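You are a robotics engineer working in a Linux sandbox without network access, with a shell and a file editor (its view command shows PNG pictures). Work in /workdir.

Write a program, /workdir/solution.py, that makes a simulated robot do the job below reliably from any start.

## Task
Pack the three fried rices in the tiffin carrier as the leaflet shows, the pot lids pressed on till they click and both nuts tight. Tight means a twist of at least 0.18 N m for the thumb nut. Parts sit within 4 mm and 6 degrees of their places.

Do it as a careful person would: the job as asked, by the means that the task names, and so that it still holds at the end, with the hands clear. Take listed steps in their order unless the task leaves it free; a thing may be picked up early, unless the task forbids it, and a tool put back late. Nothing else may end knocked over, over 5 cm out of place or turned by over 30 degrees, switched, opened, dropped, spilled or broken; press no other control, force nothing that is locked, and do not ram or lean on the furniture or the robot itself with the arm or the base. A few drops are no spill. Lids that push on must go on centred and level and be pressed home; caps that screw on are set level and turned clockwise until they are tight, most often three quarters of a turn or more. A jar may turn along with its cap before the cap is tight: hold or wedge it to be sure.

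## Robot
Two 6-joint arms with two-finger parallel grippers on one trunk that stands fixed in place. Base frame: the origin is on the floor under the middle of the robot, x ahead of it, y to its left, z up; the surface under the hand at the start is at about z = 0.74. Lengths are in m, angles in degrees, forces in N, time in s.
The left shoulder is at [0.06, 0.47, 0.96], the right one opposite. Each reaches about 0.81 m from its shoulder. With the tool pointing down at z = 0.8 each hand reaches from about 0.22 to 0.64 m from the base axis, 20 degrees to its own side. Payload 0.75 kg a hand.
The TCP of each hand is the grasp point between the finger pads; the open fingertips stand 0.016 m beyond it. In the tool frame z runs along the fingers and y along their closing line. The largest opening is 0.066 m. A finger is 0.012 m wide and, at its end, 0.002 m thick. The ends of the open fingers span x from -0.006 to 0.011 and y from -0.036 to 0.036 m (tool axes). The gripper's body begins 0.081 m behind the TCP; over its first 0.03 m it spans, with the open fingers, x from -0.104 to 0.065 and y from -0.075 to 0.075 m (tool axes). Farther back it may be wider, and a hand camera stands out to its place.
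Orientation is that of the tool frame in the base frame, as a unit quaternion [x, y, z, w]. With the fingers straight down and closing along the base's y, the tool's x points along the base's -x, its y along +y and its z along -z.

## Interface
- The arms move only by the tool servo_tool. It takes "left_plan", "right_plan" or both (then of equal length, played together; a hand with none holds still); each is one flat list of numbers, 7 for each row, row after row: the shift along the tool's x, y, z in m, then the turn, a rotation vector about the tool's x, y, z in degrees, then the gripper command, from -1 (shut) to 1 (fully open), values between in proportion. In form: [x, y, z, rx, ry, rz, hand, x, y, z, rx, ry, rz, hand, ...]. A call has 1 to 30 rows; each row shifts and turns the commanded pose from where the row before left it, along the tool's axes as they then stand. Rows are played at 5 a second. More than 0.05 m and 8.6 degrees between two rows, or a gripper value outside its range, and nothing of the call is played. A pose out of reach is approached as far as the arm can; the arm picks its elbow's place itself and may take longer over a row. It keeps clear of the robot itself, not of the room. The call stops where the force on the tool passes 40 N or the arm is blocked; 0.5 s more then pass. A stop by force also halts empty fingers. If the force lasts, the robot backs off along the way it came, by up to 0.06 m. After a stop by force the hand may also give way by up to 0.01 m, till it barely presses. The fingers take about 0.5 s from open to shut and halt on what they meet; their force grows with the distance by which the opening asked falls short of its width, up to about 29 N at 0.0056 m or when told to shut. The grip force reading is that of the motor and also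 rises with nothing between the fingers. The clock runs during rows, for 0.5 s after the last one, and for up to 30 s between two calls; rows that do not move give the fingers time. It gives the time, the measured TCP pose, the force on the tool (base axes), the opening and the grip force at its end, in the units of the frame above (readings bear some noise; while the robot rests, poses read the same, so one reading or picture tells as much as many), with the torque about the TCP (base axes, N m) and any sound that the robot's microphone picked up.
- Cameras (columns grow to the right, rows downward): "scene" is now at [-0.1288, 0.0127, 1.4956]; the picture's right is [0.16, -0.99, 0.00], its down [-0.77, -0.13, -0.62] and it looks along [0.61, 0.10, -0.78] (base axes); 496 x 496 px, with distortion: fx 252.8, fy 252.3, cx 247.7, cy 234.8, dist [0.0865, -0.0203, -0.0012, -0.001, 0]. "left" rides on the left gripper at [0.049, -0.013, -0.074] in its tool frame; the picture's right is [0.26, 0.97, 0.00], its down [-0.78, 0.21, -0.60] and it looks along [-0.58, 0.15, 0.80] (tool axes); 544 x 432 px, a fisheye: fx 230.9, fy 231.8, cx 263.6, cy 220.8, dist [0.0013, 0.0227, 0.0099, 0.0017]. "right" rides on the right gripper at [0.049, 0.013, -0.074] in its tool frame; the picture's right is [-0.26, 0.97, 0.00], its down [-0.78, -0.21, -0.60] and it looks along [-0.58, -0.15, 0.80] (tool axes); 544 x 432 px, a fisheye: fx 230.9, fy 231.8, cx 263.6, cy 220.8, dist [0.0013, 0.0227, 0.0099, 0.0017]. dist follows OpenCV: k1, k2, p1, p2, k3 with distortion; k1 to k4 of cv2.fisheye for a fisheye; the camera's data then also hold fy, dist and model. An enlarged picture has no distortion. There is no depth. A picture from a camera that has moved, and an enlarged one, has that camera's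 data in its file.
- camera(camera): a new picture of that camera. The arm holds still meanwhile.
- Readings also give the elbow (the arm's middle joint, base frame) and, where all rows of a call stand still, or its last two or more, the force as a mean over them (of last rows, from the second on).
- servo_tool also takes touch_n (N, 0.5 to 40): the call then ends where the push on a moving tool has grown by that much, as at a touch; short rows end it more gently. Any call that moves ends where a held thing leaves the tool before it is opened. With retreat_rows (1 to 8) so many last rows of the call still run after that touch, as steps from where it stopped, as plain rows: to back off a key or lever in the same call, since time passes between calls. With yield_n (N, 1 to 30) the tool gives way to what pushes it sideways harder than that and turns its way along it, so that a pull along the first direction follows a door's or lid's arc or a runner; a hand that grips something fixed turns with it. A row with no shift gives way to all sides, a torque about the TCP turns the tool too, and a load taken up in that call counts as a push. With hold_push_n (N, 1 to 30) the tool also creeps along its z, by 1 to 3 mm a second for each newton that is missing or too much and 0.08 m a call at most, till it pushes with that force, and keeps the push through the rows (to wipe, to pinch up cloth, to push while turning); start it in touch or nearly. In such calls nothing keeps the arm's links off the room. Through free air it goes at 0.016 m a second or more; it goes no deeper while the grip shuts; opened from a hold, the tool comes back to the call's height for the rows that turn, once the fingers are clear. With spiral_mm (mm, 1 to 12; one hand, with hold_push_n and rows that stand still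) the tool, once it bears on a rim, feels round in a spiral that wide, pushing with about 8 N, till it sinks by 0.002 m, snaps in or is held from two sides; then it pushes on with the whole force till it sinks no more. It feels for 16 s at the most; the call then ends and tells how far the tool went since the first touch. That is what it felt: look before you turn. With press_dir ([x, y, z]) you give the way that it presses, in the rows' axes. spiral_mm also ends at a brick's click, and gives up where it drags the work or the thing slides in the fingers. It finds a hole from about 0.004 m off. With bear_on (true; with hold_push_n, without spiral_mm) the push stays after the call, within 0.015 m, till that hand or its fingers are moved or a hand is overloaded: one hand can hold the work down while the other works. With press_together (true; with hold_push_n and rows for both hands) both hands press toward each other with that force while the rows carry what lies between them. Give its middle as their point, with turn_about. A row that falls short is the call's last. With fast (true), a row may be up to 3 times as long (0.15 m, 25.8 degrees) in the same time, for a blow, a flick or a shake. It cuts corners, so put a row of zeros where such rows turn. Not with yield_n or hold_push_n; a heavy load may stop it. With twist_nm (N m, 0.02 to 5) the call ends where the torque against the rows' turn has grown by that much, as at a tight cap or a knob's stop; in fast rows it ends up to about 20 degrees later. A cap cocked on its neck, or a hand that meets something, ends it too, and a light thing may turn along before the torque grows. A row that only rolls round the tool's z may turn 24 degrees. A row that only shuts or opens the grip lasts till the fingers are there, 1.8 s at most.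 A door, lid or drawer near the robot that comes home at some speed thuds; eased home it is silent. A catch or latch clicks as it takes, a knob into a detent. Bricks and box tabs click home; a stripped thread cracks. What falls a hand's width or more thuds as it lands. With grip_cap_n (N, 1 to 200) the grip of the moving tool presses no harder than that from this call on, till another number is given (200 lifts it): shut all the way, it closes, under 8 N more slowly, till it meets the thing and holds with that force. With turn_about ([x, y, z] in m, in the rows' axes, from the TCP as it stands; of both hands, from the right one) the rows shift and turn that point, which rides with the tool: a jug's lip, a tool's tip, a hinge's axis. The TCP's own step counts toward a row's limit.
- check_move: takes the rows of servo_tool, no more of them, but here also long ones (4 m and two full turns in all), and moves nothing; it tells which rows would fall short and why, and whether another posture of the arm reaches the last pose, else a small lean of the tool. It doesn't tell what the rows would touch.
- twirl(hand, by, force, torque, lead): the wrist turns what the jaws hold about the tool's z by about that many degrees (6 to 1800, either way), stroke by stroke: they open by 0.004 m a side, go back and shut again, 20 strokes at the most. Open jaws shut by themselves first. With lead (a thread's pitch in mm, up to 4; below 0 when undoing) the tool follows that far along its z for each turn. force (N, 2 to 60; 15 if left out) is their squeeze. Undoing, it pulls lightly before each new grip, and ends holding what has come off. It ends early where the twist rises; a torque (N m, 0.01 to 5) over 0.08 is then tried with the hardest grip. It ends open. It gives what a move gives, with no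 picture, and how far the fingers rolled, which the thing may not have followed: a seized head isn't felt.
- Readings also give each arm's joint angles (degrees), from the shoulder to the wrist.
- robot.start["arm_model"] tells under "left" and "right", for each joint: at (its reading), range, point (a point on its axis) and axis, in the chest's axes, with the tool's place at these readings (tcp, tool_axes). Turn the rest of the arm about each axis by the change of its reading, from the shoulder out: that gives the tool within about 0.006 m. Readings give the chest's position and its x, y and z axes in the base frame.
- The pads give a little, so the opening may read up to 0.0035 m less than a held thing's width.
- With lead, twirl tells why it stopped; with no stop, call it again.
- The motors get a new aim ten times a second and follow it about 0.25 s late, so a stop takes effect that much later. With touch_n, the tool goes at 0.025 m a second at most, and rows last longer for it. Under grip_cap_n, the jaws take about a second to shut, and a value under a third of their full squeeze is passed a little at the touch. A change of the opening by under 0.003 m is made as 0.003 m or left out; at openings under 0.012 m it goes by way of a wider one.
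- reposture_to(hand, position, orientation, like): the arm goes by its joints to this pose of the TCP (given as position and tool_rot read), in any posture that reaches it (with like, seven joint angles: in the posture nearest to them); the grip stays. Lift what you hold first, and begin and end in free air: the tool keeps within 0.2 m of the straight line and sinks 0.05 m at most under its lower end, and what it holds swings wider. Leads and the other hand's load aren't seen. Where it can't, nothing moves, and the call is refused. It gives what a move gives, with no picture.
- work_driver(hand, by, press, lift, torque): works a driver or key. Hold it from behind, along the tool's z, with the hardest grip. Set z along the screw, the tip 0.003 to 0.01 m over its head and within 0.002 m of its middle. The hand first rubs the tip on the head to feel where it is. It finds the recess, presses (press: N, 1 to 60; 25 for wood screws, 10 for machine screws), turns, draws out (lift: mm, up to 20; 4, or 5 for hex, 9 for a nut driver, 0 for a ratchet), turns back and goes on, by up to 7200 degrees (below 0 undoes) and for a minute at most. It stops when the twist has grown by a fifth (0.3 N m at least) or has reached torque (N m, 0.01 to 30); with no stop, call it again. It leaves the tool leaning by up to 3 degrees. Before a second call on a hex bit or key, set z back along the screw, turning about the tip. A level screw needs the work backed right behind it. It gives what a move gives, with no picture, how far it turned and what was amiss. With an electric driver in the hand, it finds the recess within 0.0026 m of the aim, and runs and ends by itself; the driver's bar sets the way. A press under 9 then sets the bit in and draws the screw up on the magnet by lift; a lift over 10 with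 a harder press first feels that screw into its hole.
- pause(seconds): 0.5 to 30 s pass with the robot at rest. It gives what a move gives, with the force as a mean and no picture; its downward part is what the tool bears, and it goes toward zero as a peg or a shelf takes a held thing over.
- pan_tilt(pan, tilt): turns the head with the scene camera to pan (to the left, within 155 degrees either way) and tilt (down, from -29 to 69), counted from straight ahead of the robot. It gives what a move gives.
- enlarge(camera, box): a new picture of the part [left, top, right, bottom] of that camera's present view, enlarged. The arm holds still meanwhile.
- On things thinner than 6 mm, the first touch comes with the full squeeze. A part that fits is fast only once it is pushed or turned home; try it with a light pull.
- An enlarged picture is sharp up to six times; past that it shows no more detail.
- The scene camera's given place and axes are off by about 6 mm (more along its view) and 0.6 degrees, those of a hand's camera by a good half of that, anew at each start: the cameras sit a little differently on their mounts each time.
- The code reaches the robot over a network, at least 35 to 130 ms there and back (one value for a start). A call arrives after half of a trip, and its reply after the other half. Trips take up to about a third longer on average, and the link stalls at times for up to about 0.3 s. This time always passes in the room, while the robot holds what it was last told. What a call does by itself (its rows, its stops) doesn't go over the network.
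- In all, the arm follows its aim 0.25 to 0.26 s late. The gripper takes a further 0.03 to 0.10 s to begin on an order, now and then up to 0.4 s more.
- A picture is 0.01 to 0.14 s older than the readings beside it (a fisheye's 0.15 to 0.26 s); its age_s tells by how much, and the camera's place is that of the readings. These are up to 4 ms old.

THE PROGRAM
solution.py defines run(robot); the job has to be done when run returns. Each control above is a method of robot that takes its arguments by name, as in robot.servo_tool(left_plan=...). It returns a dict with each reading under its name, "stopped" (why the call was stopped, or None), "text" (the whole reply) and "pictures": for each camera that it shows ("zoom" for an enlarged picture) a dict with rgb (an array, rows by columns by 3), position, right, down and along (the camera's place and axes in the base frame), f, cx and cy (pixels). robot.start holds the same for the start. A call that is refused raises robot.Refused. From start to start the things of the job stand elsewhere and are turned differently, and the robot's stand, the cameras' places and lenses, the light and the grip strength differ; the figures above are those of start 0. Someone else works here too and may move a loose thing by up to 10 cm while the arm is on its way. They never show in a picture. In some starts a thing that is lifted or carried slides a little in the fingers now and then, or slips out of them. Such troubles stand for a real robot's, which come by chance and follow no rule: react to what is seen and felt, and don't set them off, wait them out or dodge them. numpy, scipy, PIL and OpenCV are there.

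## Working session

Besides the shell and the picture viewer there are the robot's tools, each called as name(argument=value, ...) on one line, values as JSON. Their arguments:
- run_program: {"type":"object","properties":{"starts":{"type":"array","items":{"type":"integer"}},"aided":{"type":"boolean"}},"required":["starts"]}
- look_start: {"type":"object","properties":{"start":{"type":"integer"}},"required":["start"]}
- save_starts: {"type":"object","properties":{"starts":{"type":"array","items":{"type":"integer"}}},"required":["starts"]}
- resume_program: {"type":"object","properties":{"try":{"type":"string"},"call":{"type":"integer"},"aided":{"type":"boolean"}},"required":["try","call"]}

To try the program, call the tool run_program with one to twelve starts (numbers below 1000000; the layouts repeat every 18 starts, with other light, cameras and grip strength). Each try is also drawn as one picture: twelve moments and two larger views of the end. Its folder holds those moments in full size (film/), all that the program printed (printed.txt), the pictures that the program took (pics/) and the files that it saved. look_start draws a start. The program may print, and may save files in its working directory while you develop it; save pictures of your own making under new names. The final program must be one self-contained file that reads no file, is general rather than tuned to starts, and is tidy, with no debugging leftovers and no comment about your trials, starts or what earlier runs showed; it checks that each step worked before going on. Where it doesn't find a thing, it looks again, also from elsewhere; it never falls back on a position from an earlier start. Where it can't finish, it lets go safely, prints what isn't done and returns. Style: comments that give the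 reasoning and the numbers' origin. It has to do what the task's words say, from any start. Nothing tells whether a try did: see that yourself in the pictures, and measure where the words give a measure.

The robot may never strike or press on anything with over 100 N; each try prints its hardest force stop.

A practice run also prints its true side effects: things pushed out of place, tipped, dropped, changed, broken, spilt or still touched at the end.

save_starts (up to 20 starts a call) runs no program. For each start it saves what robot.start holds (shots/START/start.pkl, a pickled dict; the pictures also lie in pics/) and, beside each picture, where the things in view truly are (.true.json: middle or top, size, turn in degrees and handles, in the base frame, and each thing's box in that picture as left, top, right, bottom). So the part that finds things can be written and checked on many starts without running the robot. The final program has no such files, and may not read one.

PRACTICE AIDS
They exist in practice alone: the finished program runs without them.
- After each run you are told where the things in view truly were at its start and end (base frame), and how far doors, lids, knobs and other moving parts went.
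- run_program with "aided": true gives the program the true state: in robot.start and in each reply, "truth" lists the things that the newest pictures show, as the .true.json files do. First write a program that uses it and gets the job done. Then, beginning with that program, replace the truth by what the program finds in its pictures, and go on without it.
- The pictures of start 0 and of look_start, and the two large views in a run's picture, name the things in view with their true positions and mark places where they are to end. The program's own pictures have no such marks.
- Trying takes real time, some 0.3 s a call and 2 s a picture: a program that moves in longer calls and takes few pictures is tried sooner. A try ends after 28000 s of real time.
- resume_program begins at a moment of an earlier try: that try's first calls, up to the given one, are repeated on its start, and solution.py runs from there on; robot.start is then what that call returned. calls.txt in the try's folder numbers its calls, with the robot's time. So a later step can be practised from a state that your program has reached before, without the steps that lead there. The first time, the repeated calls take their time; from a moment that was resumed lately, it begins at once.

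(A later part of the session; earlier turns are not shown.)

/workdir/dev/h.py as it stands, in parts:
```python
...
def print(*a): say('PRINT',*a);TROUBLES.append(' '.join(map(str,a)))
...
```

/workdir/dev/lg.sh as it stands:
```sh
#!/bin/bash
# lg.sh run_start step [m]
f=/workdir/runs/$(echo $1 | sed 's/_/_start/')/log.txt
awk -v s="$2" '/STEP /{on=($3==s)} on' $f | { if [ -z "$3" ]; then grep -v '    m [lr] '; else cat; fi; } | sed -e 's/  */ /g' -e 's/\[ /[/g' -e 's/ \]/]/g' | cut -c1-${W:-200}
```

run_program(starts=[36,37,38,40,42,43,45,47,48,51,129,59])

```text
start 36: the program ran to its end; ended at 2453 s after 1096 calls; force stops 0; side effects: none; picture: runs/013_start36/film.png
truly, at the start (base frame, m): red tier middle [0.586, 0.472, 0.774], turned 73.0 degrees; red garnish pot middle [0.49, 0.235, 0.766], turned -166.0 degrees; yellow tier middle [0.499, -0.22, 0.774], turned -90.0 degrees; yellow garnish pot middle [0.383, 0.224, 0.766], turned 116.0 degrees; green tier middle [0.391, 0.426, 0.774], turned 78.0 degrees; green garnish pot middle [0.565, 0.217, 0.766], turned -128.0 degrees; carrier lid middle [0.404, -0.085, 0.764], turned -90.0 degrees; carrier handle middle [0.574, -0.07, 0.771], turned 0.0 degrees; travel chopstick middle [0.639, -0.175, 0.839], turned -90.0 degrees; travel chopstick middle [0.639, -0.225, 0.839], turned -90.0 degrees; bamboo rice paddle middle [0.637, -0.275, 0.824], turned -90.0 degrees; pot lid middle [0.379, 0.165, 0.754], turned -90.0 degrees; pot lid middle [0.379, 0.097, 0.754], turned -90.0 degrees; pot lid middle [0.42, 0.029, 0.754], turned 111.0 degrees; thumb nut middle [0.38, -0.267, 0.756], turned 1.0 degrees; thumb nut middle [0.683, -0.332, 0.749], turned 151.0 degrees
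truly, at the end (base frame, m): red tier middle [0.412, 0.005, 0.778], turned 87.0 degrees; yellow tier middle [0.412, 0.005, 0.824], turned -93.0 degrees; green tier middle [0.412, 0.005, 0.87], turned -93.0 degrees; carrier lid middle [0.413, 0.006, 0.904], turned -139.0 degrees; carrier handle middle [0.412, 0.006, 0.942], turned 87.0 degrees; travel chopstick middle [0.493, 0.03, 0.843], turned -16.0 degrees; travel chopstick middle [0.492, 0.009, 0.843], turned -48.0 degrees; bamboo rice paddle middle [0.492, -0.024, 0.828], turned -93.0 degrees; thumb nut middle [0.415, 0.082, 0.931], turned 147.0 degrees; thumb nut middle [0.407, -0.07, 0.931], turned 117.0 degrees; fire extinguisher middle [0.151, 0.759, 0.759], turned 0.0 degrees
4 troubles; The carrier is packed. ; real 7977

start 37: the simulator could not run this start; take another

start 38: the simulator could not run this start; take another

start 40: the simulator could not run this start; take another

start 42: the simulator could not run this start; take another

start 43: the simulator could not run this start; take another

start 45: the simulator could not run this start; take another

start 47: the program ran to its end; ended at 2281 s after 1002 calls; force stops 0; side effects: none; picture: runs/013_start47/film.png
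truly, at the start (base frame, m): red tier middle [0.627, 0.412, 0.774], turned 70.0 degrees; red garnish pot middle [0.473, 0.253, 0.766], turned 79.0 degrees; yellow tier middle [0.499, -0.22, 0.774], turned -90.0 degrees; yellow garnish pot middle [0.319, 0.234, 0.762], turned 65.0 degrees; green tier middle [0.412, 0.415, 0.774], turned -116.0 degrees; green garnish pot middle [0.555, 0.23, 0.766], turned -144.0 degrees; carrier lid middle [0.404, -0.085, 0.764], turned -90.0 degrees; carrier handle middle [0.574, -0.07, 0.771], turned 0.0 degrees; travel chopstick middle [0.639, -0.175, 0.839], turned -90.0 degrees; travel chopstick middle [0.639, -0.225, 0.839], turned -90.0 degrees; bamboo rice paddle middle [0.637, -0.275, 0.824], turned -90.0 degrees; pot lid middle [0.344, 0.121, 0.754], turned -65.0 degrees; pot lid middle [0.417, 0.087, 0.754], turned 177.0 degrees; pot lid middle [0.34, 0.035, 0.754], turned -74.0 degrees; thumb nut middle [0.328, -0.243, 0.752], turned 118.0 degrees; thumb nut middle [0.382, -0.344, 0.754], turned 7.0 degrees
truly, at the end (base frame, m): red tier middle [0.411, 0.006, 0.778], turned 84.0 degrees; yellow tier middle [0.41, 0.005, 0.824], turned -96.0 degrees; green tier middle [0.41, 0.005, 0.87], turned 84.0 degrees; carrier lid middle [0.41, 0.004, 0.904], turned -158.0 degrees; carrier handle middle [0.411, 0.005, 0.942], turned 83.0 degrees; travel chopstick middle [0.495, 0.007, 0.843], turned -46.0 degrees; travel chopstick middle [0.496, 0.024, 0.843], turned -39.0 degrees; bamboo rice paddle middle [0.489, -0.029, 0.828], turned -96.0 degrees; thumb nut middle [0.42, 0.081, 0.931], turned 89.0 degrees; thumb nut middle [0.403, -0.07, 0.931], turned -50.0 degrees; fire extinguisher middle [0.151, 0.759, 0.759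], turned 0.0 degrees
3 troubles; The carrier is packed. ; real 7323

start 48: the program did not end by itself; ended at 15 s after 14 calls; force stops 0; side effects: none; picture: runs/013_start48/film.png
truly, at the start (base frame, m): red tier middle [0.489, 0.38, 0.774], turned -90.0 degrees; red garnish pot middle [0.347, 0.224, 0.766], turned 66.0 degrees; yellow tier middle [0.399, -0.22, 0.774], turned -90.0 degrees; yellow garnish pot middle [0.336, 0.103, 0.766], turned 64.0 degrees; green tier middle [0.301, 0.403, 0.774], turned 65.0 degrees; green garnish pot middle [0.511, 0.252, 0.766], turned -101.0 degrees; carrier lid middle [0.304, -0.085, 0.764], turned -90.0 degrees; carrier handle middle [0.491, -0.201, 0.771], turned 88.0 degrees; travel chopstick middle [0.539, -0.175, 0.839], turned -90.0 degrees; travel chopstick middle [0.539, -0.225, 0.839], turned -90.0 degrees; bamboo rice paddle middle [0.537, -0.275, 0.824], turned -90.0 degrees; pot lid middle [0.258, 0.233, 0.754], turned 52.0 degrees; pot lid middle [0.25, 0.15, 0.754], turned -115.0 degrees; pot lid middle [0.23, 0.032, 0.753], turned -85.0 degrees; thumb nut middle [0.225, -0.187, 0.751], turned 117.0 degrees; thumb nut middle [0.235, -0.246, 0.756], turned 166.0 degrees
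truly, at the end (base frame, m): red tier middle [0.489, 0.38, 0.774], turned -90.0 degrees; red garnish pot middle [0.347, 0.224, 0.766], turned 66.0 degrees; yellow tier middle [0.399, -0.22, 0.774], turned -90.0 degrees; yellow garnish pot middle [0.336, 0.103, 0.766], turned 64.0 degrees; green tier middle [0.301, 0.403, 0.774], turned 65.0 degrees; green garnish pot middle [0.511, 0.252, 0.766], turned -101.0 degrees; carrier lid middle [0.304, -0.085, 0.764], turned -90.0 degrees; carrier handle middle [0.491, -0.201, 0.771], turned 88.0 degrees; travel chopstick middle [0.539, -0.175, 0.839], turned -90.0 degrees; travel chopstick middle [0.539, -0.225, 0.839], turned -90.0 degrees; bamboo rice paddle middle [0.537, -0.275, 0.824], turned -90.0 degrees; pot lid middle [0.258, 0.233, 0.754], turned 52.0 degrees; pot lid middle [0.25, 0.15, 0.754], turned -115.0 degrees; pot lid middle [0.23, 0.032, 0.753], turned -85.0 degrees; thumb nut middle [0.225, -0.187, 0.751], turned 117.0 degrees; thumb nut middle [0.235, -0.246, 0.756], turned 166.0 degrees

start 51: the simulator could not run this start; take another

start 129: the program ran to its end; ended at 1132 s after 533 calls; force stops 0; side effects: none; picture: runs/013_start129/film.png
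truly, at the start (base frame, m): red tier middle [0.531, 0.365, 0.774], turned 57.0 degrees; red garnish pot middle [0.354, 0.19, 0.766], turned -90.0 degrees; yellow tier middle [0.399, -0.27, 0.774], turned -90.0 degrees; yellow garnish pot middle [0.39, 0.321, 0.766], turned 83.0 degrees; green tier middle [0.264, 0.353, 0.774], turned 71.0 degrees; green garnish pot middle [0.518, 0.176, 0.766], turned -112.0 degrees; carrier lid middle [0.304, -0.135, 0.764], turned -90.0 degrees; carrier handle middle [0.493, -0.1, 0.771], turned 179.0 degrees; travel chopstick middle [0.539, -0.225, 0.839], turned -90.0 degrees; travel chopstick middle [0.539, -0.275, 0.839], turned -90.0 degrees; bamboo rice paddle middle [0.537, -0.325, 0.824], turned -90.0 degrees; pot lid middle [0.314, 0.12, 0.754], turned 47.0 degrees; pot lid middle [0.279, 0.047, 0.754], turned -90.0 degrees; pot lid middle [0.279, -0.021, 0.754], turned -90.0 degrees; thumb nut middle [0.297, -0.35, 0.756], turned -2.0 degrees; tiffin carrier board middle [0.404, 0.03, 0.767], turned -90.0 degrees
truly, at the end (base frame, m): red tier middle [0.397, 0.015, 0.778], turned 90.0 degrees; yellow tier middle [0.398, 0.014, 0.824], turned -91.0 degrees; green tier middle [0.398, 0.015, 0.87], turned -91.0 degrees; carrier lid middle [0.398, 0.016, 0.904], turned -150.0 degrees; carrier handle middle [0.397, 0.016, 0.942], turned 89.0 degrees; travel chopstick middle [0.539, -0.225, 0.839], turned -90.0 degrees; travel chopstick middle [0.539, -0.275, 0.839], turned -90.0 degrees; bamboo rice paddle middle [0.537, -0.325, 0.824], turned -90.0 degrees; thumb nut middle [0.398, 0.091, 0.931], turned -13.0 degrees; fire extinguisher middle [0.051, 0.709, 0.759], turned 0.0 degrees
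8 troubles; Not done: the right nut, the first chops ; real 3809

start 59: the simulator could not run this start; take another
```

```bash
cd /workdir; ls -d runs/013*; for s in 37 48 51; do echo == $s; ls runs/013_start$s | head -20 | tr '\n' ' '; tail -5 runs/013_start$s/log.txt | cut -c1-200; tail -3 runs/013_start$s/printed.txt; done; du -sh runs/013*; df -h /workdir | tail -1; free -m
```

```text
runs/013_start129
runs/013_start36
runs/013_start37
runs/013_start38
runs/013_start40
runs/013_start42
runs/013_start43
runs/013_start45
runs/013_start47
runs/013_start48
runs/013_start51
runs/013_start59
== 37
log.txt pano1.pkl pics printed.txt solution.py [0] STEP 0 finding the parts
[0] SURVEY
[7]    m l n25 e[-1.   2.  -0.3][-1.1 -0.6  0.1] F[-1.8 -0.4 -1.3] w66.0  
[13]    m r n22 e[-0.6  0.3 -0.9][ 1.1 -0.3  0.2] F[ 1.2 -0.1  0.1] w66.0  
== 48
calls.txt film film.png log.txt pano1.pkl pics printed.txt solution.py [0] STEP 0 finding the parts
[0] SURVEY
[6]    m l n20 e[-0.9 -0.6 -0.2][-0.7 -0.2  0.2] F[1.4 1.3 0.9] w66.0  
[12]    m r n26 e[-0.4 -0.3 -1.7][ 1.1  0.  -0.1] F[ 0.8 -1.3  1.6] w66.0  
== 51
log.txt pano1.pkl pics printed.txt solution.py [0] STEP 0 finding the parts
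[0] SURVEY
[6]    m l n19 e[-0.5 -0.4 -0.2][-0.6 -0.1  0.3] F[0.9 0.6 1.2] w65.9  
[12]    m r n26 e[-2.1  0.6  0. ][ 1.3 -0.5 -0.1] F[-1.   1.3 -2.1] w65.9  
131M	runs/013_start129
174M	runs/013_start36
9.4M	runs/013_start37
9.8M	runs/013_start38
1.2M	runs/013_start40
10M	runs/013_start42
9.8M	runs/013_start43
9.2M	runs/013_start45
155M	runs/013_start47
12M	runs/013_start48
9.1M	runs/013_start51
9.7M	runs/013_start59
/dev/vda        252G  3.5G   78G   5% /
               total        used        free      shared  buff/cache   available
Mem:            3984         344        3583          13         279        3640
Swap:              0           0           0
```

```bash
cd /workdir; for s in 36 47 129; do echo == $s; grep -E "STEP|PRINT|LOSE|TIGHTEN|SLID" runs/013_start$s/log.txt | sed -e 's/  */ /g' -e 's/STEP //' | cut -c1-130 | tr '\n' ';' ; echo; done
```

```text
== 36
[0] 0 finding the parts;[78] 1 bringing the frame within reach;[246] 2 the red tier;[320] 3 the red pot;[357] 4 the red pot's lid;[407] 5 the yellow tier;[488] 6 the yellow pot;[542] 7 the yellow pot's lid;[554] PRINT the yellow pot's lid: the cap is not seen where it was;[564] LOSE cap;[618] 8 the green tier;[679] 9 the green pot;[725] 10 the green pot's lid;[775] 11 the carrier lid;[829] 12 the handle;[887] 13 the left nut;[1086] L128 l sc0.51 d[ 0.1 1. -0. ][-0. -0.2 0.1] | frame 0.46/156 [-1.1 0.8 0.4] y-0.1 t0.6 | held 0.56/256 [-0.9 2.3 1.1] [14.9;[1109] PRINT the left nut: the nut does not go on its rod;[1281] L146 l sc0.61 d[-0.7 0.9 -0.5][-0.2 -0.1 -0.1] | frame 0.49/122 [-0.4 1.6 -0.2] y0.2 t0.4 | held 0.57/261 [ 1.2 -3.4 1.4] [;[1333] PRINT the left nut: the nut does not go on its rod;[1544] L173 l sc0.53 d[ 0.5 -2.4 0. ][ 0.3 -0.3 0.1] | frame 0.39/238 [-0.1 -2.1 -0.8] y-1.3 t0.6 | held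 0.55/263 [-1.2 3.6 2.1] [;[1554] PRINT the left nut: the nut does not go on its rod;[1723] L189 l sc0.52 d[-0.2 -1.1 0.2][ 0.3 -0.1 0.2] | frame 0.43/258 [-0.7 -1. -1.3] y0.1 t0.3 | held 0.59/276 [-3.5 -6.9 1.4] [-;[1932] TIGHTEN True [0.37];[1938] 14 the right nut;[2188] TIGHTEN True [0.42];[2194] 15 the first chopstick;[2273] 16 the second chopstick;[2360] 17 the paddle;[2422] L240 r sc0.53 d[ 0. 0.5 -0.3][-0. -0.4 0.1] | frame 0.32/376 [ 0.1 -0.4 -0.5] y0.2 t0.6 | held 0.77/292 [ 0.4 -1. -1.1] [-7;[2452] PRINT The carrier is packed.;
== 47
[0] 0 finding the parts;[77] 1 bringing the frame within reach;[230] 2 the red tier;[303] 3 the red pot;[345] 4 the red pot's lid;[399] 5 the yellow tier;[479] 6 the yellow pot;[583] 7 the yellow pot's lid;[655] 8 the green tier;[737] 9 the green pot;[786] 10 the green pot's lid;[845] 11 the carrier lid;[901] 12 the handle;[988] 13 the left nut;[1295] L136 l sc0.56 d[ 0.3 -0.6 0.9][ 0. 0.2 -0. ] | frame 0.55/216 [ 0.1 -0.1 2. ] y-1.5 t0.6 | held 0.55/260 [-2.1 3.3 2.9] [14;[1306] PRINT the left nut: the nut does not go on its rod;[1611] TIGHTEN True [0.27, 0.3, 0.34];[1619] 14 the right nut;[1724] PRINT the right nut: the nut is not seen on its rod;[1736] LOSE nut;[1770] PRINT the right nut: the right arm: stopped in row 4 (right hand): the held thing left the tool; the commanded pose is now ;[1771] LOSE nut;[1901] TIGHTEN False [-0.02, 0.01, 0.0, 0.04, 0.07, 0.04, 0.03, 0.01, 0.08, 0.06, 0.03];[1954] TIGHTEN False [0.06, 0.02, 0.02, 0.03, 0.06, -0.02, 0.05, 0.11, 0.01, 0.07, 0.06];[1998] TIGHTEN True [0.04, 0.16, 0.17, 0.23, 0.27, 0.27, 0.31, 0.29, 0.35];[2003] 15 the first chopstick;[2089] 16 the second chopstick;[2182] 17 the paddle;[2280] PRINT The carrier is packed.;
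== 129
[0] 0 finding the parts;[90] 1 bringing the frame within reach;[141] 2 the red tier;[150] PRINT the red tier: the red tier is not seen where it was;[160] LOSE red tier;[244] 3 the red pot;[294] 4 the red pot's lid;[338] 5 the yellow tier;[421] 6 the yellow pot;[499] 7 the yellow pot's lid;[554] 8 the green tier;[619] 9 the green pot;[660] 10 the green pot's lid;[711] 11 the carrier lid;[762] 12 the handle;[818] 13 the left nut;[1068] TIGHTEN True [0.24, 0.22, 0.32, 0.35];[1074] 14 the right nut;[1074] PRINT the right nut: no way to bring the nut to its place;[1083] PRINT the right nut: no way to bring the nut to its place;[1083] PRINT the right nut: no way to bring the nut to its place;[1083] PRINT the right nut: no way to bring the nut to its place;[1083] PRINT the right nut: no way to bring the nut to its place;[1083] PRINT the right nut: no way to bring the nut to its place;[1083] PRINT the right nut: no way to bring the nut to its place;[1083] PRINT Not done: the right nut, the first chopstick, the second chopstick, the paddle;
```

```bash
cd /workdir; W=210 dev/lg.sh 013_36 13 m | sed -n '1,200p' | awk '/START_NUT/{n++} n==1' | cut -c1-215 | head -70
```

```text
[991] START_NUT left [0. 76. 174.8]
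[996] m l n12 e[1.3 1. 0.8][-0.2 -0.2 0.2] F[3.5 -3.1 1.8] w25.1 
[996] L118 l sc0.59 d[1.1 1.9 2.1][-0.1 0.2 0.] | frame 0.37/114 [2.1 0.4 1.1] y1.1 t0.4 | held 0.53/258 [-0.2 0.2 -0.5] [3. 1.2 -0.1] @[1.8 78. 209.7] t3.3
[1001] m l n2 e[-0. 0.3 -4.1][0.4 0.3 -0.1] F[2.6 -2.7 -0.4] w25.1 
[1002] m l n1 e[0.2 -0.2 -1.3][0.1 0.1 -0.1] F[6.6 -7.8 3.7] w25.1 
[1002] L119 l sc0.62 d[-0. 0.6 -0.3][-0.1 -0. -0.] | frame 0.41/83 [-0.2 0.2 -0.1] y0.0 t0.5 | held 0.54/258 [-0.2 0.2 -0.4] [3. 1.1 -0.1] @[0.1 76. 193.4] t0.4
[1008] m l n4 e[0.8 -0.4 8.9][-0.6 -0.5 0.1] F[3.4 -3.1 8.1] w25.1 touch 
[1012] m l n13 e[-0.9 -2.9 11.9][-1. -0.8 -0.] F[6.9 -9.3 11.] w25.1 touch 
[1012] L120 l sc0.54 d[-0.2 -0.9 0.1][0.2 0.1 -0.2] | frame 0.46/286 [-0.7 -1.1 -1.9] y-0.5 t0.5 | held 0.53/259 [-0.4 0.7 0.] [6.2 1.6 -0.1] @[-0.4 73.4 192.1] t3.1
[1021] m l n17 e[0.6 -0. 7.3][-0.4 -0.7 -0.1] F[0.1 -0.2 3.4] w25.1 touch 
[1022] m l n1 e[-0.4 0.8 1.3][0.3 0.2 0.] F[-0.1 0.1 -0.3] w25.1 
[1022] L121 l sc0.61 d[-0.6 -0.1 -0.3][-0.3 -0.3 -0.] | frame 0.45/72 [0.1 -0.1 0.4] y0.1 t0.5 | held 0.55/258 [-0.3 0.9 -0.1] [6.8 1.9 -0.] @[-0.6 76.6 197.4] t0.6
[1027] m l n2 e[0.6 -1.2 1.4][-0.3 -0.5 0.3] F[5.5 -7.1 2.6] w25.1 
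[1029] m l n1 e[-0.8 0.5 1.3][0.1 0.1 -0.1] F[-3.5 3.6 -4.3] w25.1 
[1031] m l n1 e[-0.7 -0.4 -0.4][0.1 0.1 -0.1] F[2. -1.3 -0.8] w25.1 
[1031] L122 l sc0.62 d[-0. 1.1 -0.4][0. 0.1 0.2] | frame 0.35/81 [0.3 1. 0.6] y0.3 t0.6 | held 0.55/259 [-0.3 0.9 -0.3] [7. 1.9 -0.] @[-0.6 75.4 193.3] t0.4
[1036] m l n1 e[0.2 0. 1.][-0.2 -0.1 -0.] F[5.1 -5.1 2.2] w25.1 
[1038] m l n4 e[1.2 -0.6 9.][-0.7 -0.6 -0.1] F[-2.3 3. 3.4] w25.1 touch 
[1042] m l n13 e[-0.3 -4.1 12.1][-1.4 -0.5 -0.] F[-0.8 -0.7 5.9] w25.1 touch 
[1042] L123 l sc0.53 d[0.5 -0.7 0.9][0.2 0.2 -0.1] | frame 0.34/242 [0.2 -1.4 -0.9] y-1.0 t0.6 | held 0.52/259 [-0.4 1. -0.2] [9. 2.1 -0.1] @[-0.6 71.9 191.7] t2.0
[1052] m l n17 e[1.8 -0.4 7.2][-0.6 -0.6 -0.2] F[-2.3 3.5 -0.9] w25.1 touch 
[1054] m l n2 e[0.2 -0.5 -1.5][0.1 0.1 -0.1] F[-2. 1.3 -2.3] w25.1 
[1054] L124 l sc0.60 d[-0.4 0.7 -0.6][-0.4 -0.3 -0.1] | frame 0.48/89 [-0.8 1.1 -0.1] y0.5 t0.5 | held 0.54/259 [-0.6 1.5 0.5] [9.9 3. 0.1] @[-0.1 75.8 195.3] t1.4
[1054] L125 l sc0.60 d[0.2 -0.1 0.7][-0.1 -0.1 0.] | frame 0.49/91 [0. 0.3 -0.4] y-0.0 t0.5 | held 0.56/261 [-0.6 1.5 0.5] [9.9 3. -0.1] @[0.1 75.6 196.3] t1.3
[1064] m l n4 e[1.8 -1.7 11.][-0.8 -0.9 0.3] F[-1.1 -0.6 7.6] w25.1 touch 
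[1068] m l n13 e[-2. -4.5 14.4][-1.5 -0.6 0.1] F[-8.9 5.3 2.2] w25.1 touch 
[1068] L126 l sc0.53 d[-1. -0.2 -1.4][0.3 0.1 0.2] | frame 0.42/229 [0.2 -1.5 -0.3] y0.5 t0.7 | held 0.54/256 [-0.8 1.9 0.6] [13.9 5.1 -0.] @[-1.6 71.9 191.4] t3.5
[1077] m l n17 e[1. -0. 6.7][-0.6 -0.6 0.2] F[2.4 -3.2 3.7] w25.1 touch 
[1078] m l n2 e[-0.3 0.9 0.4][-0. -0. 0.3] F[-0.7 -0.4 -1.] w25.1 
[1078] L127 l sc0.60 d[0.1 0.2 -0.1][-0.2 -0.1 -0.2] | frame 0.51/128 [0.5 1.6 -0.2] y-0.7 t0.4 | held 0.57/257 [-0.8 2.1 0.9] [14.8 4.2 0.] @[-1.3 76.8 197.1] t0.4
[1084] m l n2 e[1.2 -0.5 1.7][-0.2 -0.1 -0.] F[3.6 -4. 1.3] w25.1 
[1086] m l n1 e[0.6 -0.4 1.1][-0.2 0. -0.] F[4.3 -4.9 1.6] w25.1 
[1086] L128 l sc0.51 d[0.1 1. -0.][-0. -0.2 0.1] | frame 0.46/156 [-1.1 0.8 0.4] y-0.1 t0.6 | held 0.56/256 [-0.9 2.3 1.1] [14.9 4.3 0.] SLID @[-0.8 77.7 194.9] t0.5
[1090] m l n1 e[-0.6 0.9 0.9][0.1 0.1 -0.] F[0.1 -1.4 -0.3] w25.1 
[1092] m l n1 e[0.4 -0.6 0.1][-0. -0.1 0.] F[2.8 -2. 0.2] w25.1 
[1094] m l n4 e[0.8 -0.8 8.8][-0.6 -0.6 -0.1] F[-2.5 1.9 4.1] w25.1 touch 
[1098] m l n13 e[-2.2 -4.9 11.8][-1.3 -0.5 -0.1] F[5.4 -6.8 11.2] w25.1 touch 
[1098] L129 l sc0.52 d[0.3 -1.9 0.9][0.4 0.3 0.1] | frame 0.46/239 [0.2 -2.8 -0.3] y0.7 t0.5 | held 0.54/249 [-0.1 0.4 0.] [4.2 1.7 0.1] @[0.1 69.5 191.7] t3.8
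[1107] m l n17 e[0.3 -0.3 7.4][-0.7 -0.5 0.] F[-3.2 3.8 0.] w25.1 touch 
[1109] m l n1 e[-0.7 0.8 -1.3][0.2 0.1 0.1] F[0.4 -0.2 -0.5] w25.1 
[1109] PRINT the left nut: the nut does not go on its rod
[1109] FREE_HANDS
[1110] PUT_BACK left
[1110] PUT_DOWN left [436.4 144.7 749.]
[1120] m l n24 e[0.2 -2.1 0.4][-0.4 -0. -0.2] F[1.8 0. -0.8] w25.1 
[1120] L130 l sc0.77 d[-1.8 -0.3 -2.1][-0.3 0.5 0.1] | held 0.77/61 [0.6 -0.7 -1.2] [4.2 0.5 0.2] @[18.5 132.2 24.3] t1.9
[1123] m l n1 e[0.3 -2.1 2.2][-0.6 0.1 0.] F[-8.3 6.6 -0.4] w25.1 
[1125] m l n1 e[0.1 0.1 -1.1][0.1 -0.2 0.] F[-1.4 0.8 -1.2] w25.1 
[1127] m l n3 e[1. -0.4 3.5][0. -0.2 -0.1] F[-8.9 6.4 1.3] w25.1 touch 
[1127] LET_GO left
[1130] m l n2 e[0.8 -0. -1.4][0.1 -0.1 -0.] F[4.5 -3.5 -1.4] w35.2 
[1130] L131 l sc0.79 d[0.1 0.4 -0.2][-0.2 0. 0.2] | nut 0.75/72 [1.1 -0.2 -1.3] y-0.0 t0.0
[1133] m l n3 e[-0.4 0.3 -0.3][0.1 0.1 -0.2] F[4.8 -3.1 -1.1] w35.2 touch 
[1133] SURVEY None
[1143] m l n33 e[-1.4 0.7 1.3][-1.2 -1.4 0.1] F[-0.9 0.2 0.6] w35.2 
[1143] cpu 4 missing []
[1143] FETCH nut [0. 76. 174.8] 0.032
[1143] SET_ASIDE nut [466.5 164.6 749.]
[1143] GRAB left nut [-10.2 2.7 20.6]
[1143] q [-29. 41. 92. -39. 47. -77.] lean 28.0
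[1172] m l n28 e[-6.1 3.4 -10.7][0.8 1.1 -0.3] F[0.5 -1.3 -1.2] w42.2 
[1172] L132 l sc0.64 d[-0.6 -0.3 -2.][-0.3 0.1 0.2] | nut 0.54/235 [-0.3 -0.3 1.3] y0.0 t0.1
[1177] m l n1 e[-2.3 1.7 -3.4][0.4 0.5 -0.1] F[-5.1 2.6 -0.1] w42.2 
[1179] m l n1 e[-0.5 0.2 -1.9][0.1 0. -0.3] F[-1.1 1.5 -0.8] w42.2 
[1179] L133 l sc0.61 d[-0.2 -0. -0.4][0. 0. 0.1] | nut 0.52/280 [-0.2 -0.2 -0.3] y0.0 t0.1
[1183] m l n2 e[-0.8 0.5 -1.9][0.4 0.4 0.1] F[-4.2 2.1 -0.7] w42.2 
[1187] m l n4 e[-0.5 0.1 -3.9][0.2 0.2 0.1] F[1. -0.5 -2.2] w25.3 
[1187] L134 l sc0.70 d[0.4 0. 0.7][0.3 -0.2 -0.3] | held 0.69/60 [-0.5 0.4 -1.2] [0.1 0.5 0.] @[18.6 135.2 27.5] t0.9
[1187] PUT_DOWN left [466.5 164.6 749.]
[1190] m l n3 e[0.4 -1.1 -0.8][-0. -0.1 -0.2] F[-2.8 -0.1 -2.6] w25.3 
```

```bash
cd /workdir; python - <<'E'
from PIL import Image
ims=[Image.open(f'runs/013_start36/L{n}.jpg') for n in (118,119,120)]
print([i.size for i in ims])
W=max(i.width for i in ims);o=Image.new('RGB',(W,sum(i.height for i in ims)));y=0
for i in ims:o.paste(i,(0,y));y+=i.height
o.save('tmp/a.png')
E
```

```text
[(1414, 707), (1414, 707), (1414, 707)]
```

View /workdir/tmp/a.png

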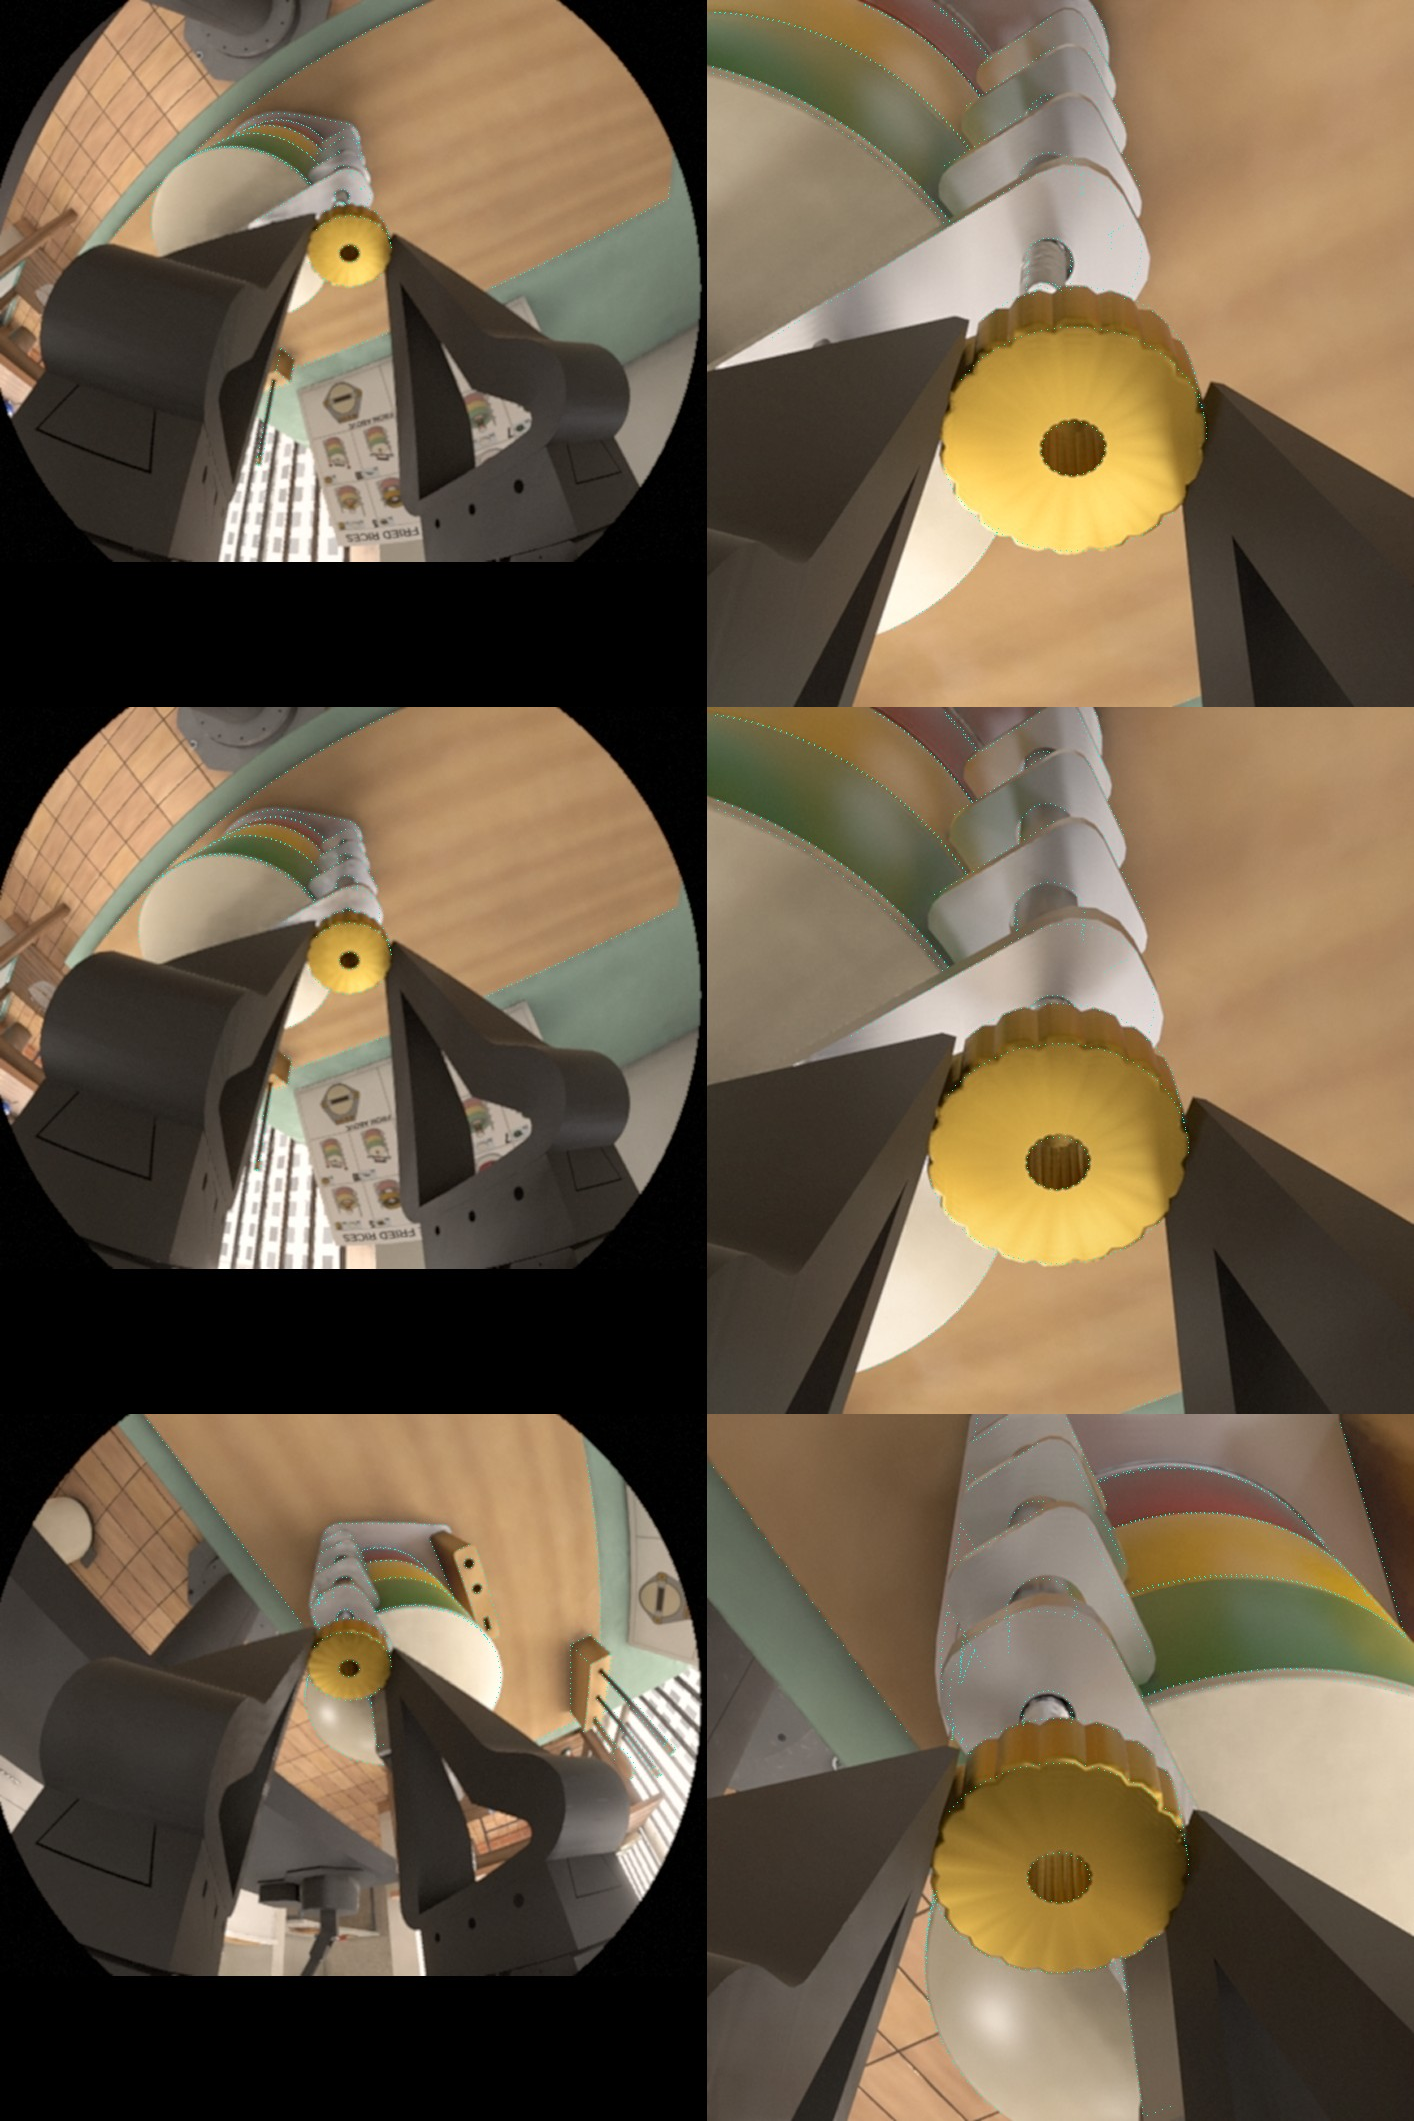

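```bash
cd /workdir; for s in 36 47 129; do echo == $s; awk '/START_NUT/{on=1;printf "\nSTART %s: ",$3} /SCREW_DOWN|PRINT/{if(on)printf "%s",$2;on=0} on&&/ held /{print_=1; match($0,/@\[[^]]*\] t[0-9.]*/); a=substr($0,RSTART+1,RLENGTH-1); gsub(/  */," ",a); sub(/\[ /,"[",a); printf "%s%s ",$2,a}' runs/013_start$s/log.txt | sed 's/ t[0-9.]*//g'; echo; done | cut -c1-420; W=170 dev/lg.sh 013_129 13 | tail -22
```

```text
== 36

START left: L118[1.8 78. 209.7] L119[0.1 76. 193.4] L120[-0.4 73.4 192.1] L121[-0.6 76.6 197.4] L122[-0.6 75.4 193.3] L123[-0.6 71.9 191.7] L124[-0.1 75.8 195.3] L125[0.1 75.6 196.3] L126[-1.6 71.9 191.4] L127[-1.3 76.8 197.1] L128[-0.8 77.7 194.9] L129[0.1 69.5 191.7] PRINT
START left: L140[-0.3 77.4 204.6] L141[0.5 75.7 195.8] L142[-0.3 73.5 192. ] L143[-1.1 76. 194.7] L144[-0.6 75.1 193.3] L145[-0.6 73.6 191.7] L146[-0.1 76.4 195.9] L147[-0.3 76.3 196.5] L148[0.4 72.4 191.7] L149[-2.1 76.4 195.3] L150[0.8 76.4 194.8] L151[-0.2 72.1 191.1] PRINT
START left: L162[2.1 75.6 207.4] L163[-0.4 76.1 193. ] L164[0. 75.2 192.6] L165[0.6 75.7 195.8] L166[0.2 75.9 195.5] L167[0.1 75. 192.5] L168[-0.4 76.4 192.2] L169[-0.3 75.9 195. ] L170[-0.3 74.7 192. ] L171[-1.9 75.5 196.5] L172[0.4 75.9 194.7] L173[-1. 72.5 192.1] PRINT
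START left: L184[0.2 79.5 206.6] L185[0.1 76.1 194.3] L186[0.5 77.2 185.4] L187[-1.8 76.3 195.1] L188[-0.6 75.2 195.6] L189[-0.2 73.3 191.1] L190[-1.5 77.9 194.2] L191[0.6 74.7 195.3] L192[0.4 71. 189.7] L193[-2.7 75.9 196. ] L194[0.3 76.5 194.6] L195[0. 76.2 181.4] SCREW_DOWN
START right: L211[0.4 -77. 204.5] L212[-1.2 -75.4 192.1] L213[-1.9 -76.2 183.3] SCREW_DOWN
== 47

START left: L125[-0.8 75.2 206. ] L126[-0. 76.3 196.2] L127[-0.9 73.1 188.5] L128[0.8 76.8 197.4] L129[-0.2 77.1 192.1] L130[-0.2 73.2 188.2] L131[0.6 76.1 196.8] L132[-0. 76.5 194.7] L133[-2.2 72. 186.3] L134[-1.1 80.2 197. ] L135[-0.7 76.1 196.9] L136[-1.6 73.6 188. ] PRINT
START left: L147[-3.3 78.4 205.6] L148[0.3 75. 193.4] L149[0.2 77. 182.8] SCREW_DOWN
START right: L165[3. -77.1 207.1] L166[-1. -75.1 188.6] L167[-2.5 -75.3 183.8] SCREW_DOWN
START right: STOPPED PRINT
== 129

START left: L101[2.2 75.9 209.4] L102[-0.3 76.9 196.3] L103[0. 74.7 182.6] SCREW_DOWN
[847] L96 r sc0.60 d[0.6 0.8 0.5][0. 0.3 -0.2] | held 0.63/67 [1.2 0.7 -2.7] [-0.9 1.8 0.] @[-141.3 -47.7 15.4] t0.7
[852] LET_GO right
[855] L97 r sc0.62 d[0. -0.4 0.2][0. 0.1 -0.] | nut 0.66/68 [2.6 1.5 -1.] y-0.0 t0.0
[855] GRAB left nut [-1.7 -1. 22.]
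[855] q [-69. 49. 69. -0. 62. 51.] lean 0.0
[876] L98 l sc0.55 d[0.6 0.1 -1.8][0. 0. -0.2] | nut 0.48/325 [0.3 -1. 1.6] y-0.2 t0.1
[882] L99 l sc0.56 d[-0.8 -0.6 0.4][-0.1 0.1 0.4] | nut 0.44/323 [-0.2 0.2 1.] y0.0 t0.1
[892] L100 l sc0.71 d[-0.2 -0.1 -0.3][-0.1 -0.1 0.1] | held 0.65/74 [-0.7 -0.5 -1.2] [0.4 -1.8 0.] @[-138.9 -44.3 27.2] t2.0
[892] START_NUT left [0. 76. 174.8]
[899] L101 l sc0.57 d[1.7 -0.4 2.][0.2 0.3 -0.2] | frame 0.40/147 [1. -0.4 1.4] y1.5 t0.8 | held 0.51/281 [0.2 -0.1 0.2] [0.9 -3.4 -0.] @[2.2 75.9 209.4] t2.2
[906] L102 l sc0.58 d[-0.4 -0. 0.2][-0.1 -0.2 -0.] | frame 0.46/108 [-0.3 -0.2 -0.] y-0.0 t0.8 | held 0.52/281 [0.2 -0.2 0.1] [0.1 -3.4 0.] @[-0.3 76.9 196.3] t0.6
[918] L103 l sc0.56 d[-0.6 0.6 -0.9][0.2 -0.2 0.] | frame 0.46/238 [-0.2 0.1 -1.2] y-0.6 t0.9 | held 0.50/275 [0.7 0.1 -0.6] [5.1 -8.2 0.] @[0. 74.7 182.6] t6.2
[923] SCREW_DOWN left nut [0. 76. 174.8]
[923] L104 l sc0.55 d[0. 0.5 -0.5][-0.2 0.1 -0.1] | frame 0.48/284 [0. -0.1 -0.6] y-0.0 t0.9 | nut 0.52/332 [-0.1 -0.2 1.4] y0.0 t1.2
[955] L105 l sc0.53 d[-0.6 0.4 0.5][-0.2 -0.2 0.3] | frame 0.35/174 [-0.1 1.5 2.] y-0.9 t0.5 | nut 0.54/341 [-1.4 0.9 2.7] y0.0 t3.1
[981] L106 l sc0.54 d[0.5 0.1 0.2][0.1 0.1 0.2] | frame 0.33/176 [1.1 0.7 -0.3] y0.1 t0.4 | nut 0.56/334 [-1. 0.7 0.8] y0.0 t3.5
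[1006] L107 l sc0.54 d[0.3 -0.3 0.3][0.1 0.2 0.] | frame 0.37/167 [0.4 -0.3 0.3] y-0.1 t0.4 | nut 0.54/336 [-0.9 0.5 0.8] y0.0 t3.5
[1033] L108 l sc0.53 d[0. -0.2 -0.1][0. -0. -0.2] | frame 0.32/184 [0.3 0.1 0.1] y-0.0 t0.3 | nut 0.53/335 [-0.8 0.4 0.9] y-0.0 t3.4
[1056] STOPPED stopped in row 6 (left hand): the torque grew by the amount asked; the commanded pose is now the measured one
[1058] L109 l sc0.55 d[-0.2 0.3 -0.1][0.1 0. -0.2] | frame 0.66/296 [-1.5 0.7 1.] y0.0 t0.3 | nut 0.51/332 [-0.8 1.2 0.3] y0.0 t3.4
[1068] TIGHTEN True [0.24, 0.22, 0.32, 0.35]
[1070] L110 l sc0.54 d[0.2 0.3 0.1][-0. -0. -0.1] | frame 0.40/294 [0.7 -0.1 -1.2] y-1.1 t0.3 | nut 0.52/333 [0.1 1. 0.2] y-0.0 t3.6
```

```bash
cd /workdir; grep -l spiral_mm runs/*/solution.py dev/*.py old/* 2>/dev/null | head; echo; for s in 36 47 129; do echo == $s; awk '/START_NUT/{on=1;printf "\nSTART %s: ",$3} /SCREW_DOWN|PRINT/{if(on)printf "%s",$2;on=0} on&&/ n(4|5|13) .*touch/{match($0,/e\[[^]]*\]/); a=substr($0,RSTART+1,RLENGTH-1); gsub(/  */," ",a); sub(/\[ /,"[",a); printf "%s%s ",$4=="n13"?">":" ",a}' runs/013_start$s/log.txt; echo; done | cut -c1-260; ls runs | cut -c1-3 | uniq -c | tr '\n' ' '; cat dev/x2.py | head -60
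```

```text
== 36

START left:  [0.8 -0.4 8.9] >[-0.9 -2.9 11.9]  [1.2 -0.6 9. ] >[-0.3 -4.1 12.1]  [1.8 -1.7 11. ] >[-2. -4.5 14.4]  [0.8 -0.8 8.8] >[-2.2 -4.9 11.8] PRINT
START left:  [0.8 -1.1 9.3] >[-1.2 -3.4 12.3]  [2.4 -1.2 8.3] >[-1.5 -4.2 11.2]  [0.2 -0.9 11.6] >[-1. -4. 14.4]  [2.1 -1.9 9.3] >[-3.2 -5.6 12.2] PRINT
START left:  [-0.3 0.3 9.9] >[-0.1 -1.6 12.9]  [0.2 -0.3 9.7] >[-0.2 -1.7 12.5]  [0.6 -1.6 8.7] >[-1.7 -3.5 11.7]  [1.1 -0.6 9.2] >[-2.3 -4.1 12.1] PRINT
START left:  [2.2 -2.2 8.3] >[-0.5 -1.4 4.9]  [1.7 -1.8 8.3] >[-2.7 -4.1 11.3]  [2. -2.2 8.7] >[-2.4 -4.9 11.8]  [-0.3 -0.2 7.7] >[-0.6 -0.3 4.3] SCREW_DOWN
START right:  [-0.2 0.6 3.2] >[-1.3 1.2 2.8] SCREW_DOWN
== 47

START left:  [1. -0.4 7.8] >[-0.4 -1.4 10.9]  [1.5 -0.8 6.8] >[0.1 -2. 10. ]  [2. 0.3 6.6] >[-1.4 -2.2 9.6]  [0.6 -1.3 7.4] >[-0.6 -0.9 10.2] PRINT
START left:  [1.9 -1.2 6.2] >[-0.1 0.2 3.9] SCREW_DOWN
START right:  [0.6 -1.3 8. ] >[-2. 2. 3.8] SCREW_DOWN
START right: PRINT
== 129

START left:  [2.3 -1.9 7.9] >[0.1 -1.6 5. ] SCREW_DOWN
      1 002       1 003       4 004       4 005       4 006       4 008       6 009       8 010       2 011       2 012      12 013 def first_look(c,arm):
    s=np.sign(arm.shoulder[1]);B=c.board.p
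    for p,az,ln in(((B[0]-.03,B[1]+s*.3,.98),-s*20,0),((B[0]-.05,s*.15,.97),-s*45,20)):
        c.travel(arm,tool_at(np.array(p),rad(az),rad(ln)));c.look(arm)
def tw(c,arm,t,seat,n,**k):
    r=c.robot.twirl(hand=arm.name,**k);arm.held=None;q0=arm.q;T1=arm.T;arm.read(r);arm.aim=arm.fk(arm.q);arm.opening=arm.width
    say('TWIRL',k,{x:r[x] for x in r if x in('fingers rolled','strokes','stopped')},r[arm.name+'_wrist_torque'],'w',arm.width,'q6',deg(q0[5]),deg(arm.q[5]),'moved',(arm.T[:3,3]-T1[:3,3])*1e3,r['text'][-200:])
    t.level=False;c.look(arm,c.frame,t,close=[(t.middle,.03)]);say('  nut',rel(c.frame.T@seat,t.T),[(x['centre'],x['yaw'],x['tilt']) for x in c.robot.camera(camera='scene')['truth'] if 'nut' in x['name']]);scene_zoom(c,t.p,.05,f'nut{n}.png')
def nut_test(c,mode):
    R=c.arms[1];t=c.loose('nut')[0]
    arm,seat=c.fetch(t,at(0,-76,175),.032,[(0,G) for _,G in grasps('nut',[0])],[R])
    tool=lambda h,a=np.zeros(3):shifted(c.frame.T@seat,UP*h*MM+a)@inv(arm.grip)
    for k in range(2):
        c.look(arm,c.frame,close=[(t.p-UP*.004,.035)],loose=(2,1.5));arm.settle(tool(21),.8*MM,[arm.grip[:3,3]])
    c.look(arm,c.frame,close=[(t.p-UP*.004,.035)],loose=(2,1.5))
    arm.line(tool(7),.004,free=False);c.look(arm,c.frame,close=[(t.p,.035)],loose=(2,1.5));scene_zoom(c,t.p,.05,'nutA.png')
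    if mode==0:
        arm.follow([tool(7,(.8+.14*a)*MM*heading(a)) for a in np.linspace(0,4*np.pi,17)[1:]]+[tool(7)],free=False);c.look(arm,c.frame,close=[(t.p,.035)],loose=(2,1.5))
        T=tool(8);arm.follow([twisted(T,np.r_[0,0,0,0,0,-rad(a)],t.p) for a in range(8,121,8)],free=False);c.look(arm,c.frame,close=[(t.p,.035)],loose=(2,1.5));scene_zoom(c,t.p,.05,'nutB.png')
    for k,by in enumerate((90,360,1800,1800,720)):
        tw(c,arm,t,seat,k,by=by,lead=1,torque=.25)
def ring_test(c):
    arm=c.arms[0];rng=np.random.default_rng(0);T=tool_at(np.array([.40,.2,.93]),rad(-40),rad(12));c.travel(arm,T);arm.line(raised(T,.02));arm.line(T);q0=arm.ik(arm.aim)
    S=rad([.35,1.3,.6,.35,.45,.5]);D=FRICTION
    for kind in('lead','ring','ring2','one'):
        E=[]
        for i in range(14):
            q=q0+rng.standard_normal(6)*rad(.5);w=np.sign(q-arm.q)
            aims={'lead':[q+w*D]*2+[q],'ring':[q+S*a for a in(1.6,-1.45,1.3,-1.15,1,-.85,.7,-.5,.3,0)],'ring2':[q+S*a for a in(1.3,1.3,-1.1,-1.1,.9,.9,-.7,-.7,.5,.5,0)],
              'one':[q-D-rad(1.2),q-D-rad(1.2),q+D-rad(.8),q+D-rad(.4),q+D,q+D,q]}[kind]
            arm.send(aims);E.append(np.r_[deg(arm.q-q),(apply(arm.fk(arm.q),TIPS)-apply(arm.fk(q),TIPS))*1e3])
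        say(kind,'mean',np.array2string(np.mean(E,0),precision=2),'sd',np.array2string(np.std(E,0),precision=2))
def experiment(robot):
    mode={226.3:0,246.3:1,191.0:2,227.6:3,231.4:4,221.3:5}[robot.start['pictures']['scene']['f']]
    c=Job(robot);truth_world(c,robot.start['truth']);L,R=c.arms
    for arm in c.arms: c.park(arm)
    c.robot.pan_tilt(pan=3,tilt=45)
    if mode==4: return ring_test(c)
    first_look(c,L)
    if mode==5:
        for col,z in TIERS.items():
            c.pack_tier(col,z);c.pack_pot(col,z);c.pack_cap();break
        return
    c.drag(at(385,20,749));first_look(c,R)
    if mode==0: nut_test(c,0)
    if mode==1: c.pack_handle();nut_test(c,1)
    if mode==2: c.stow('stick',30);c.stow('stick',8)
    if mode==3: c.stow('paddle',-26)
```

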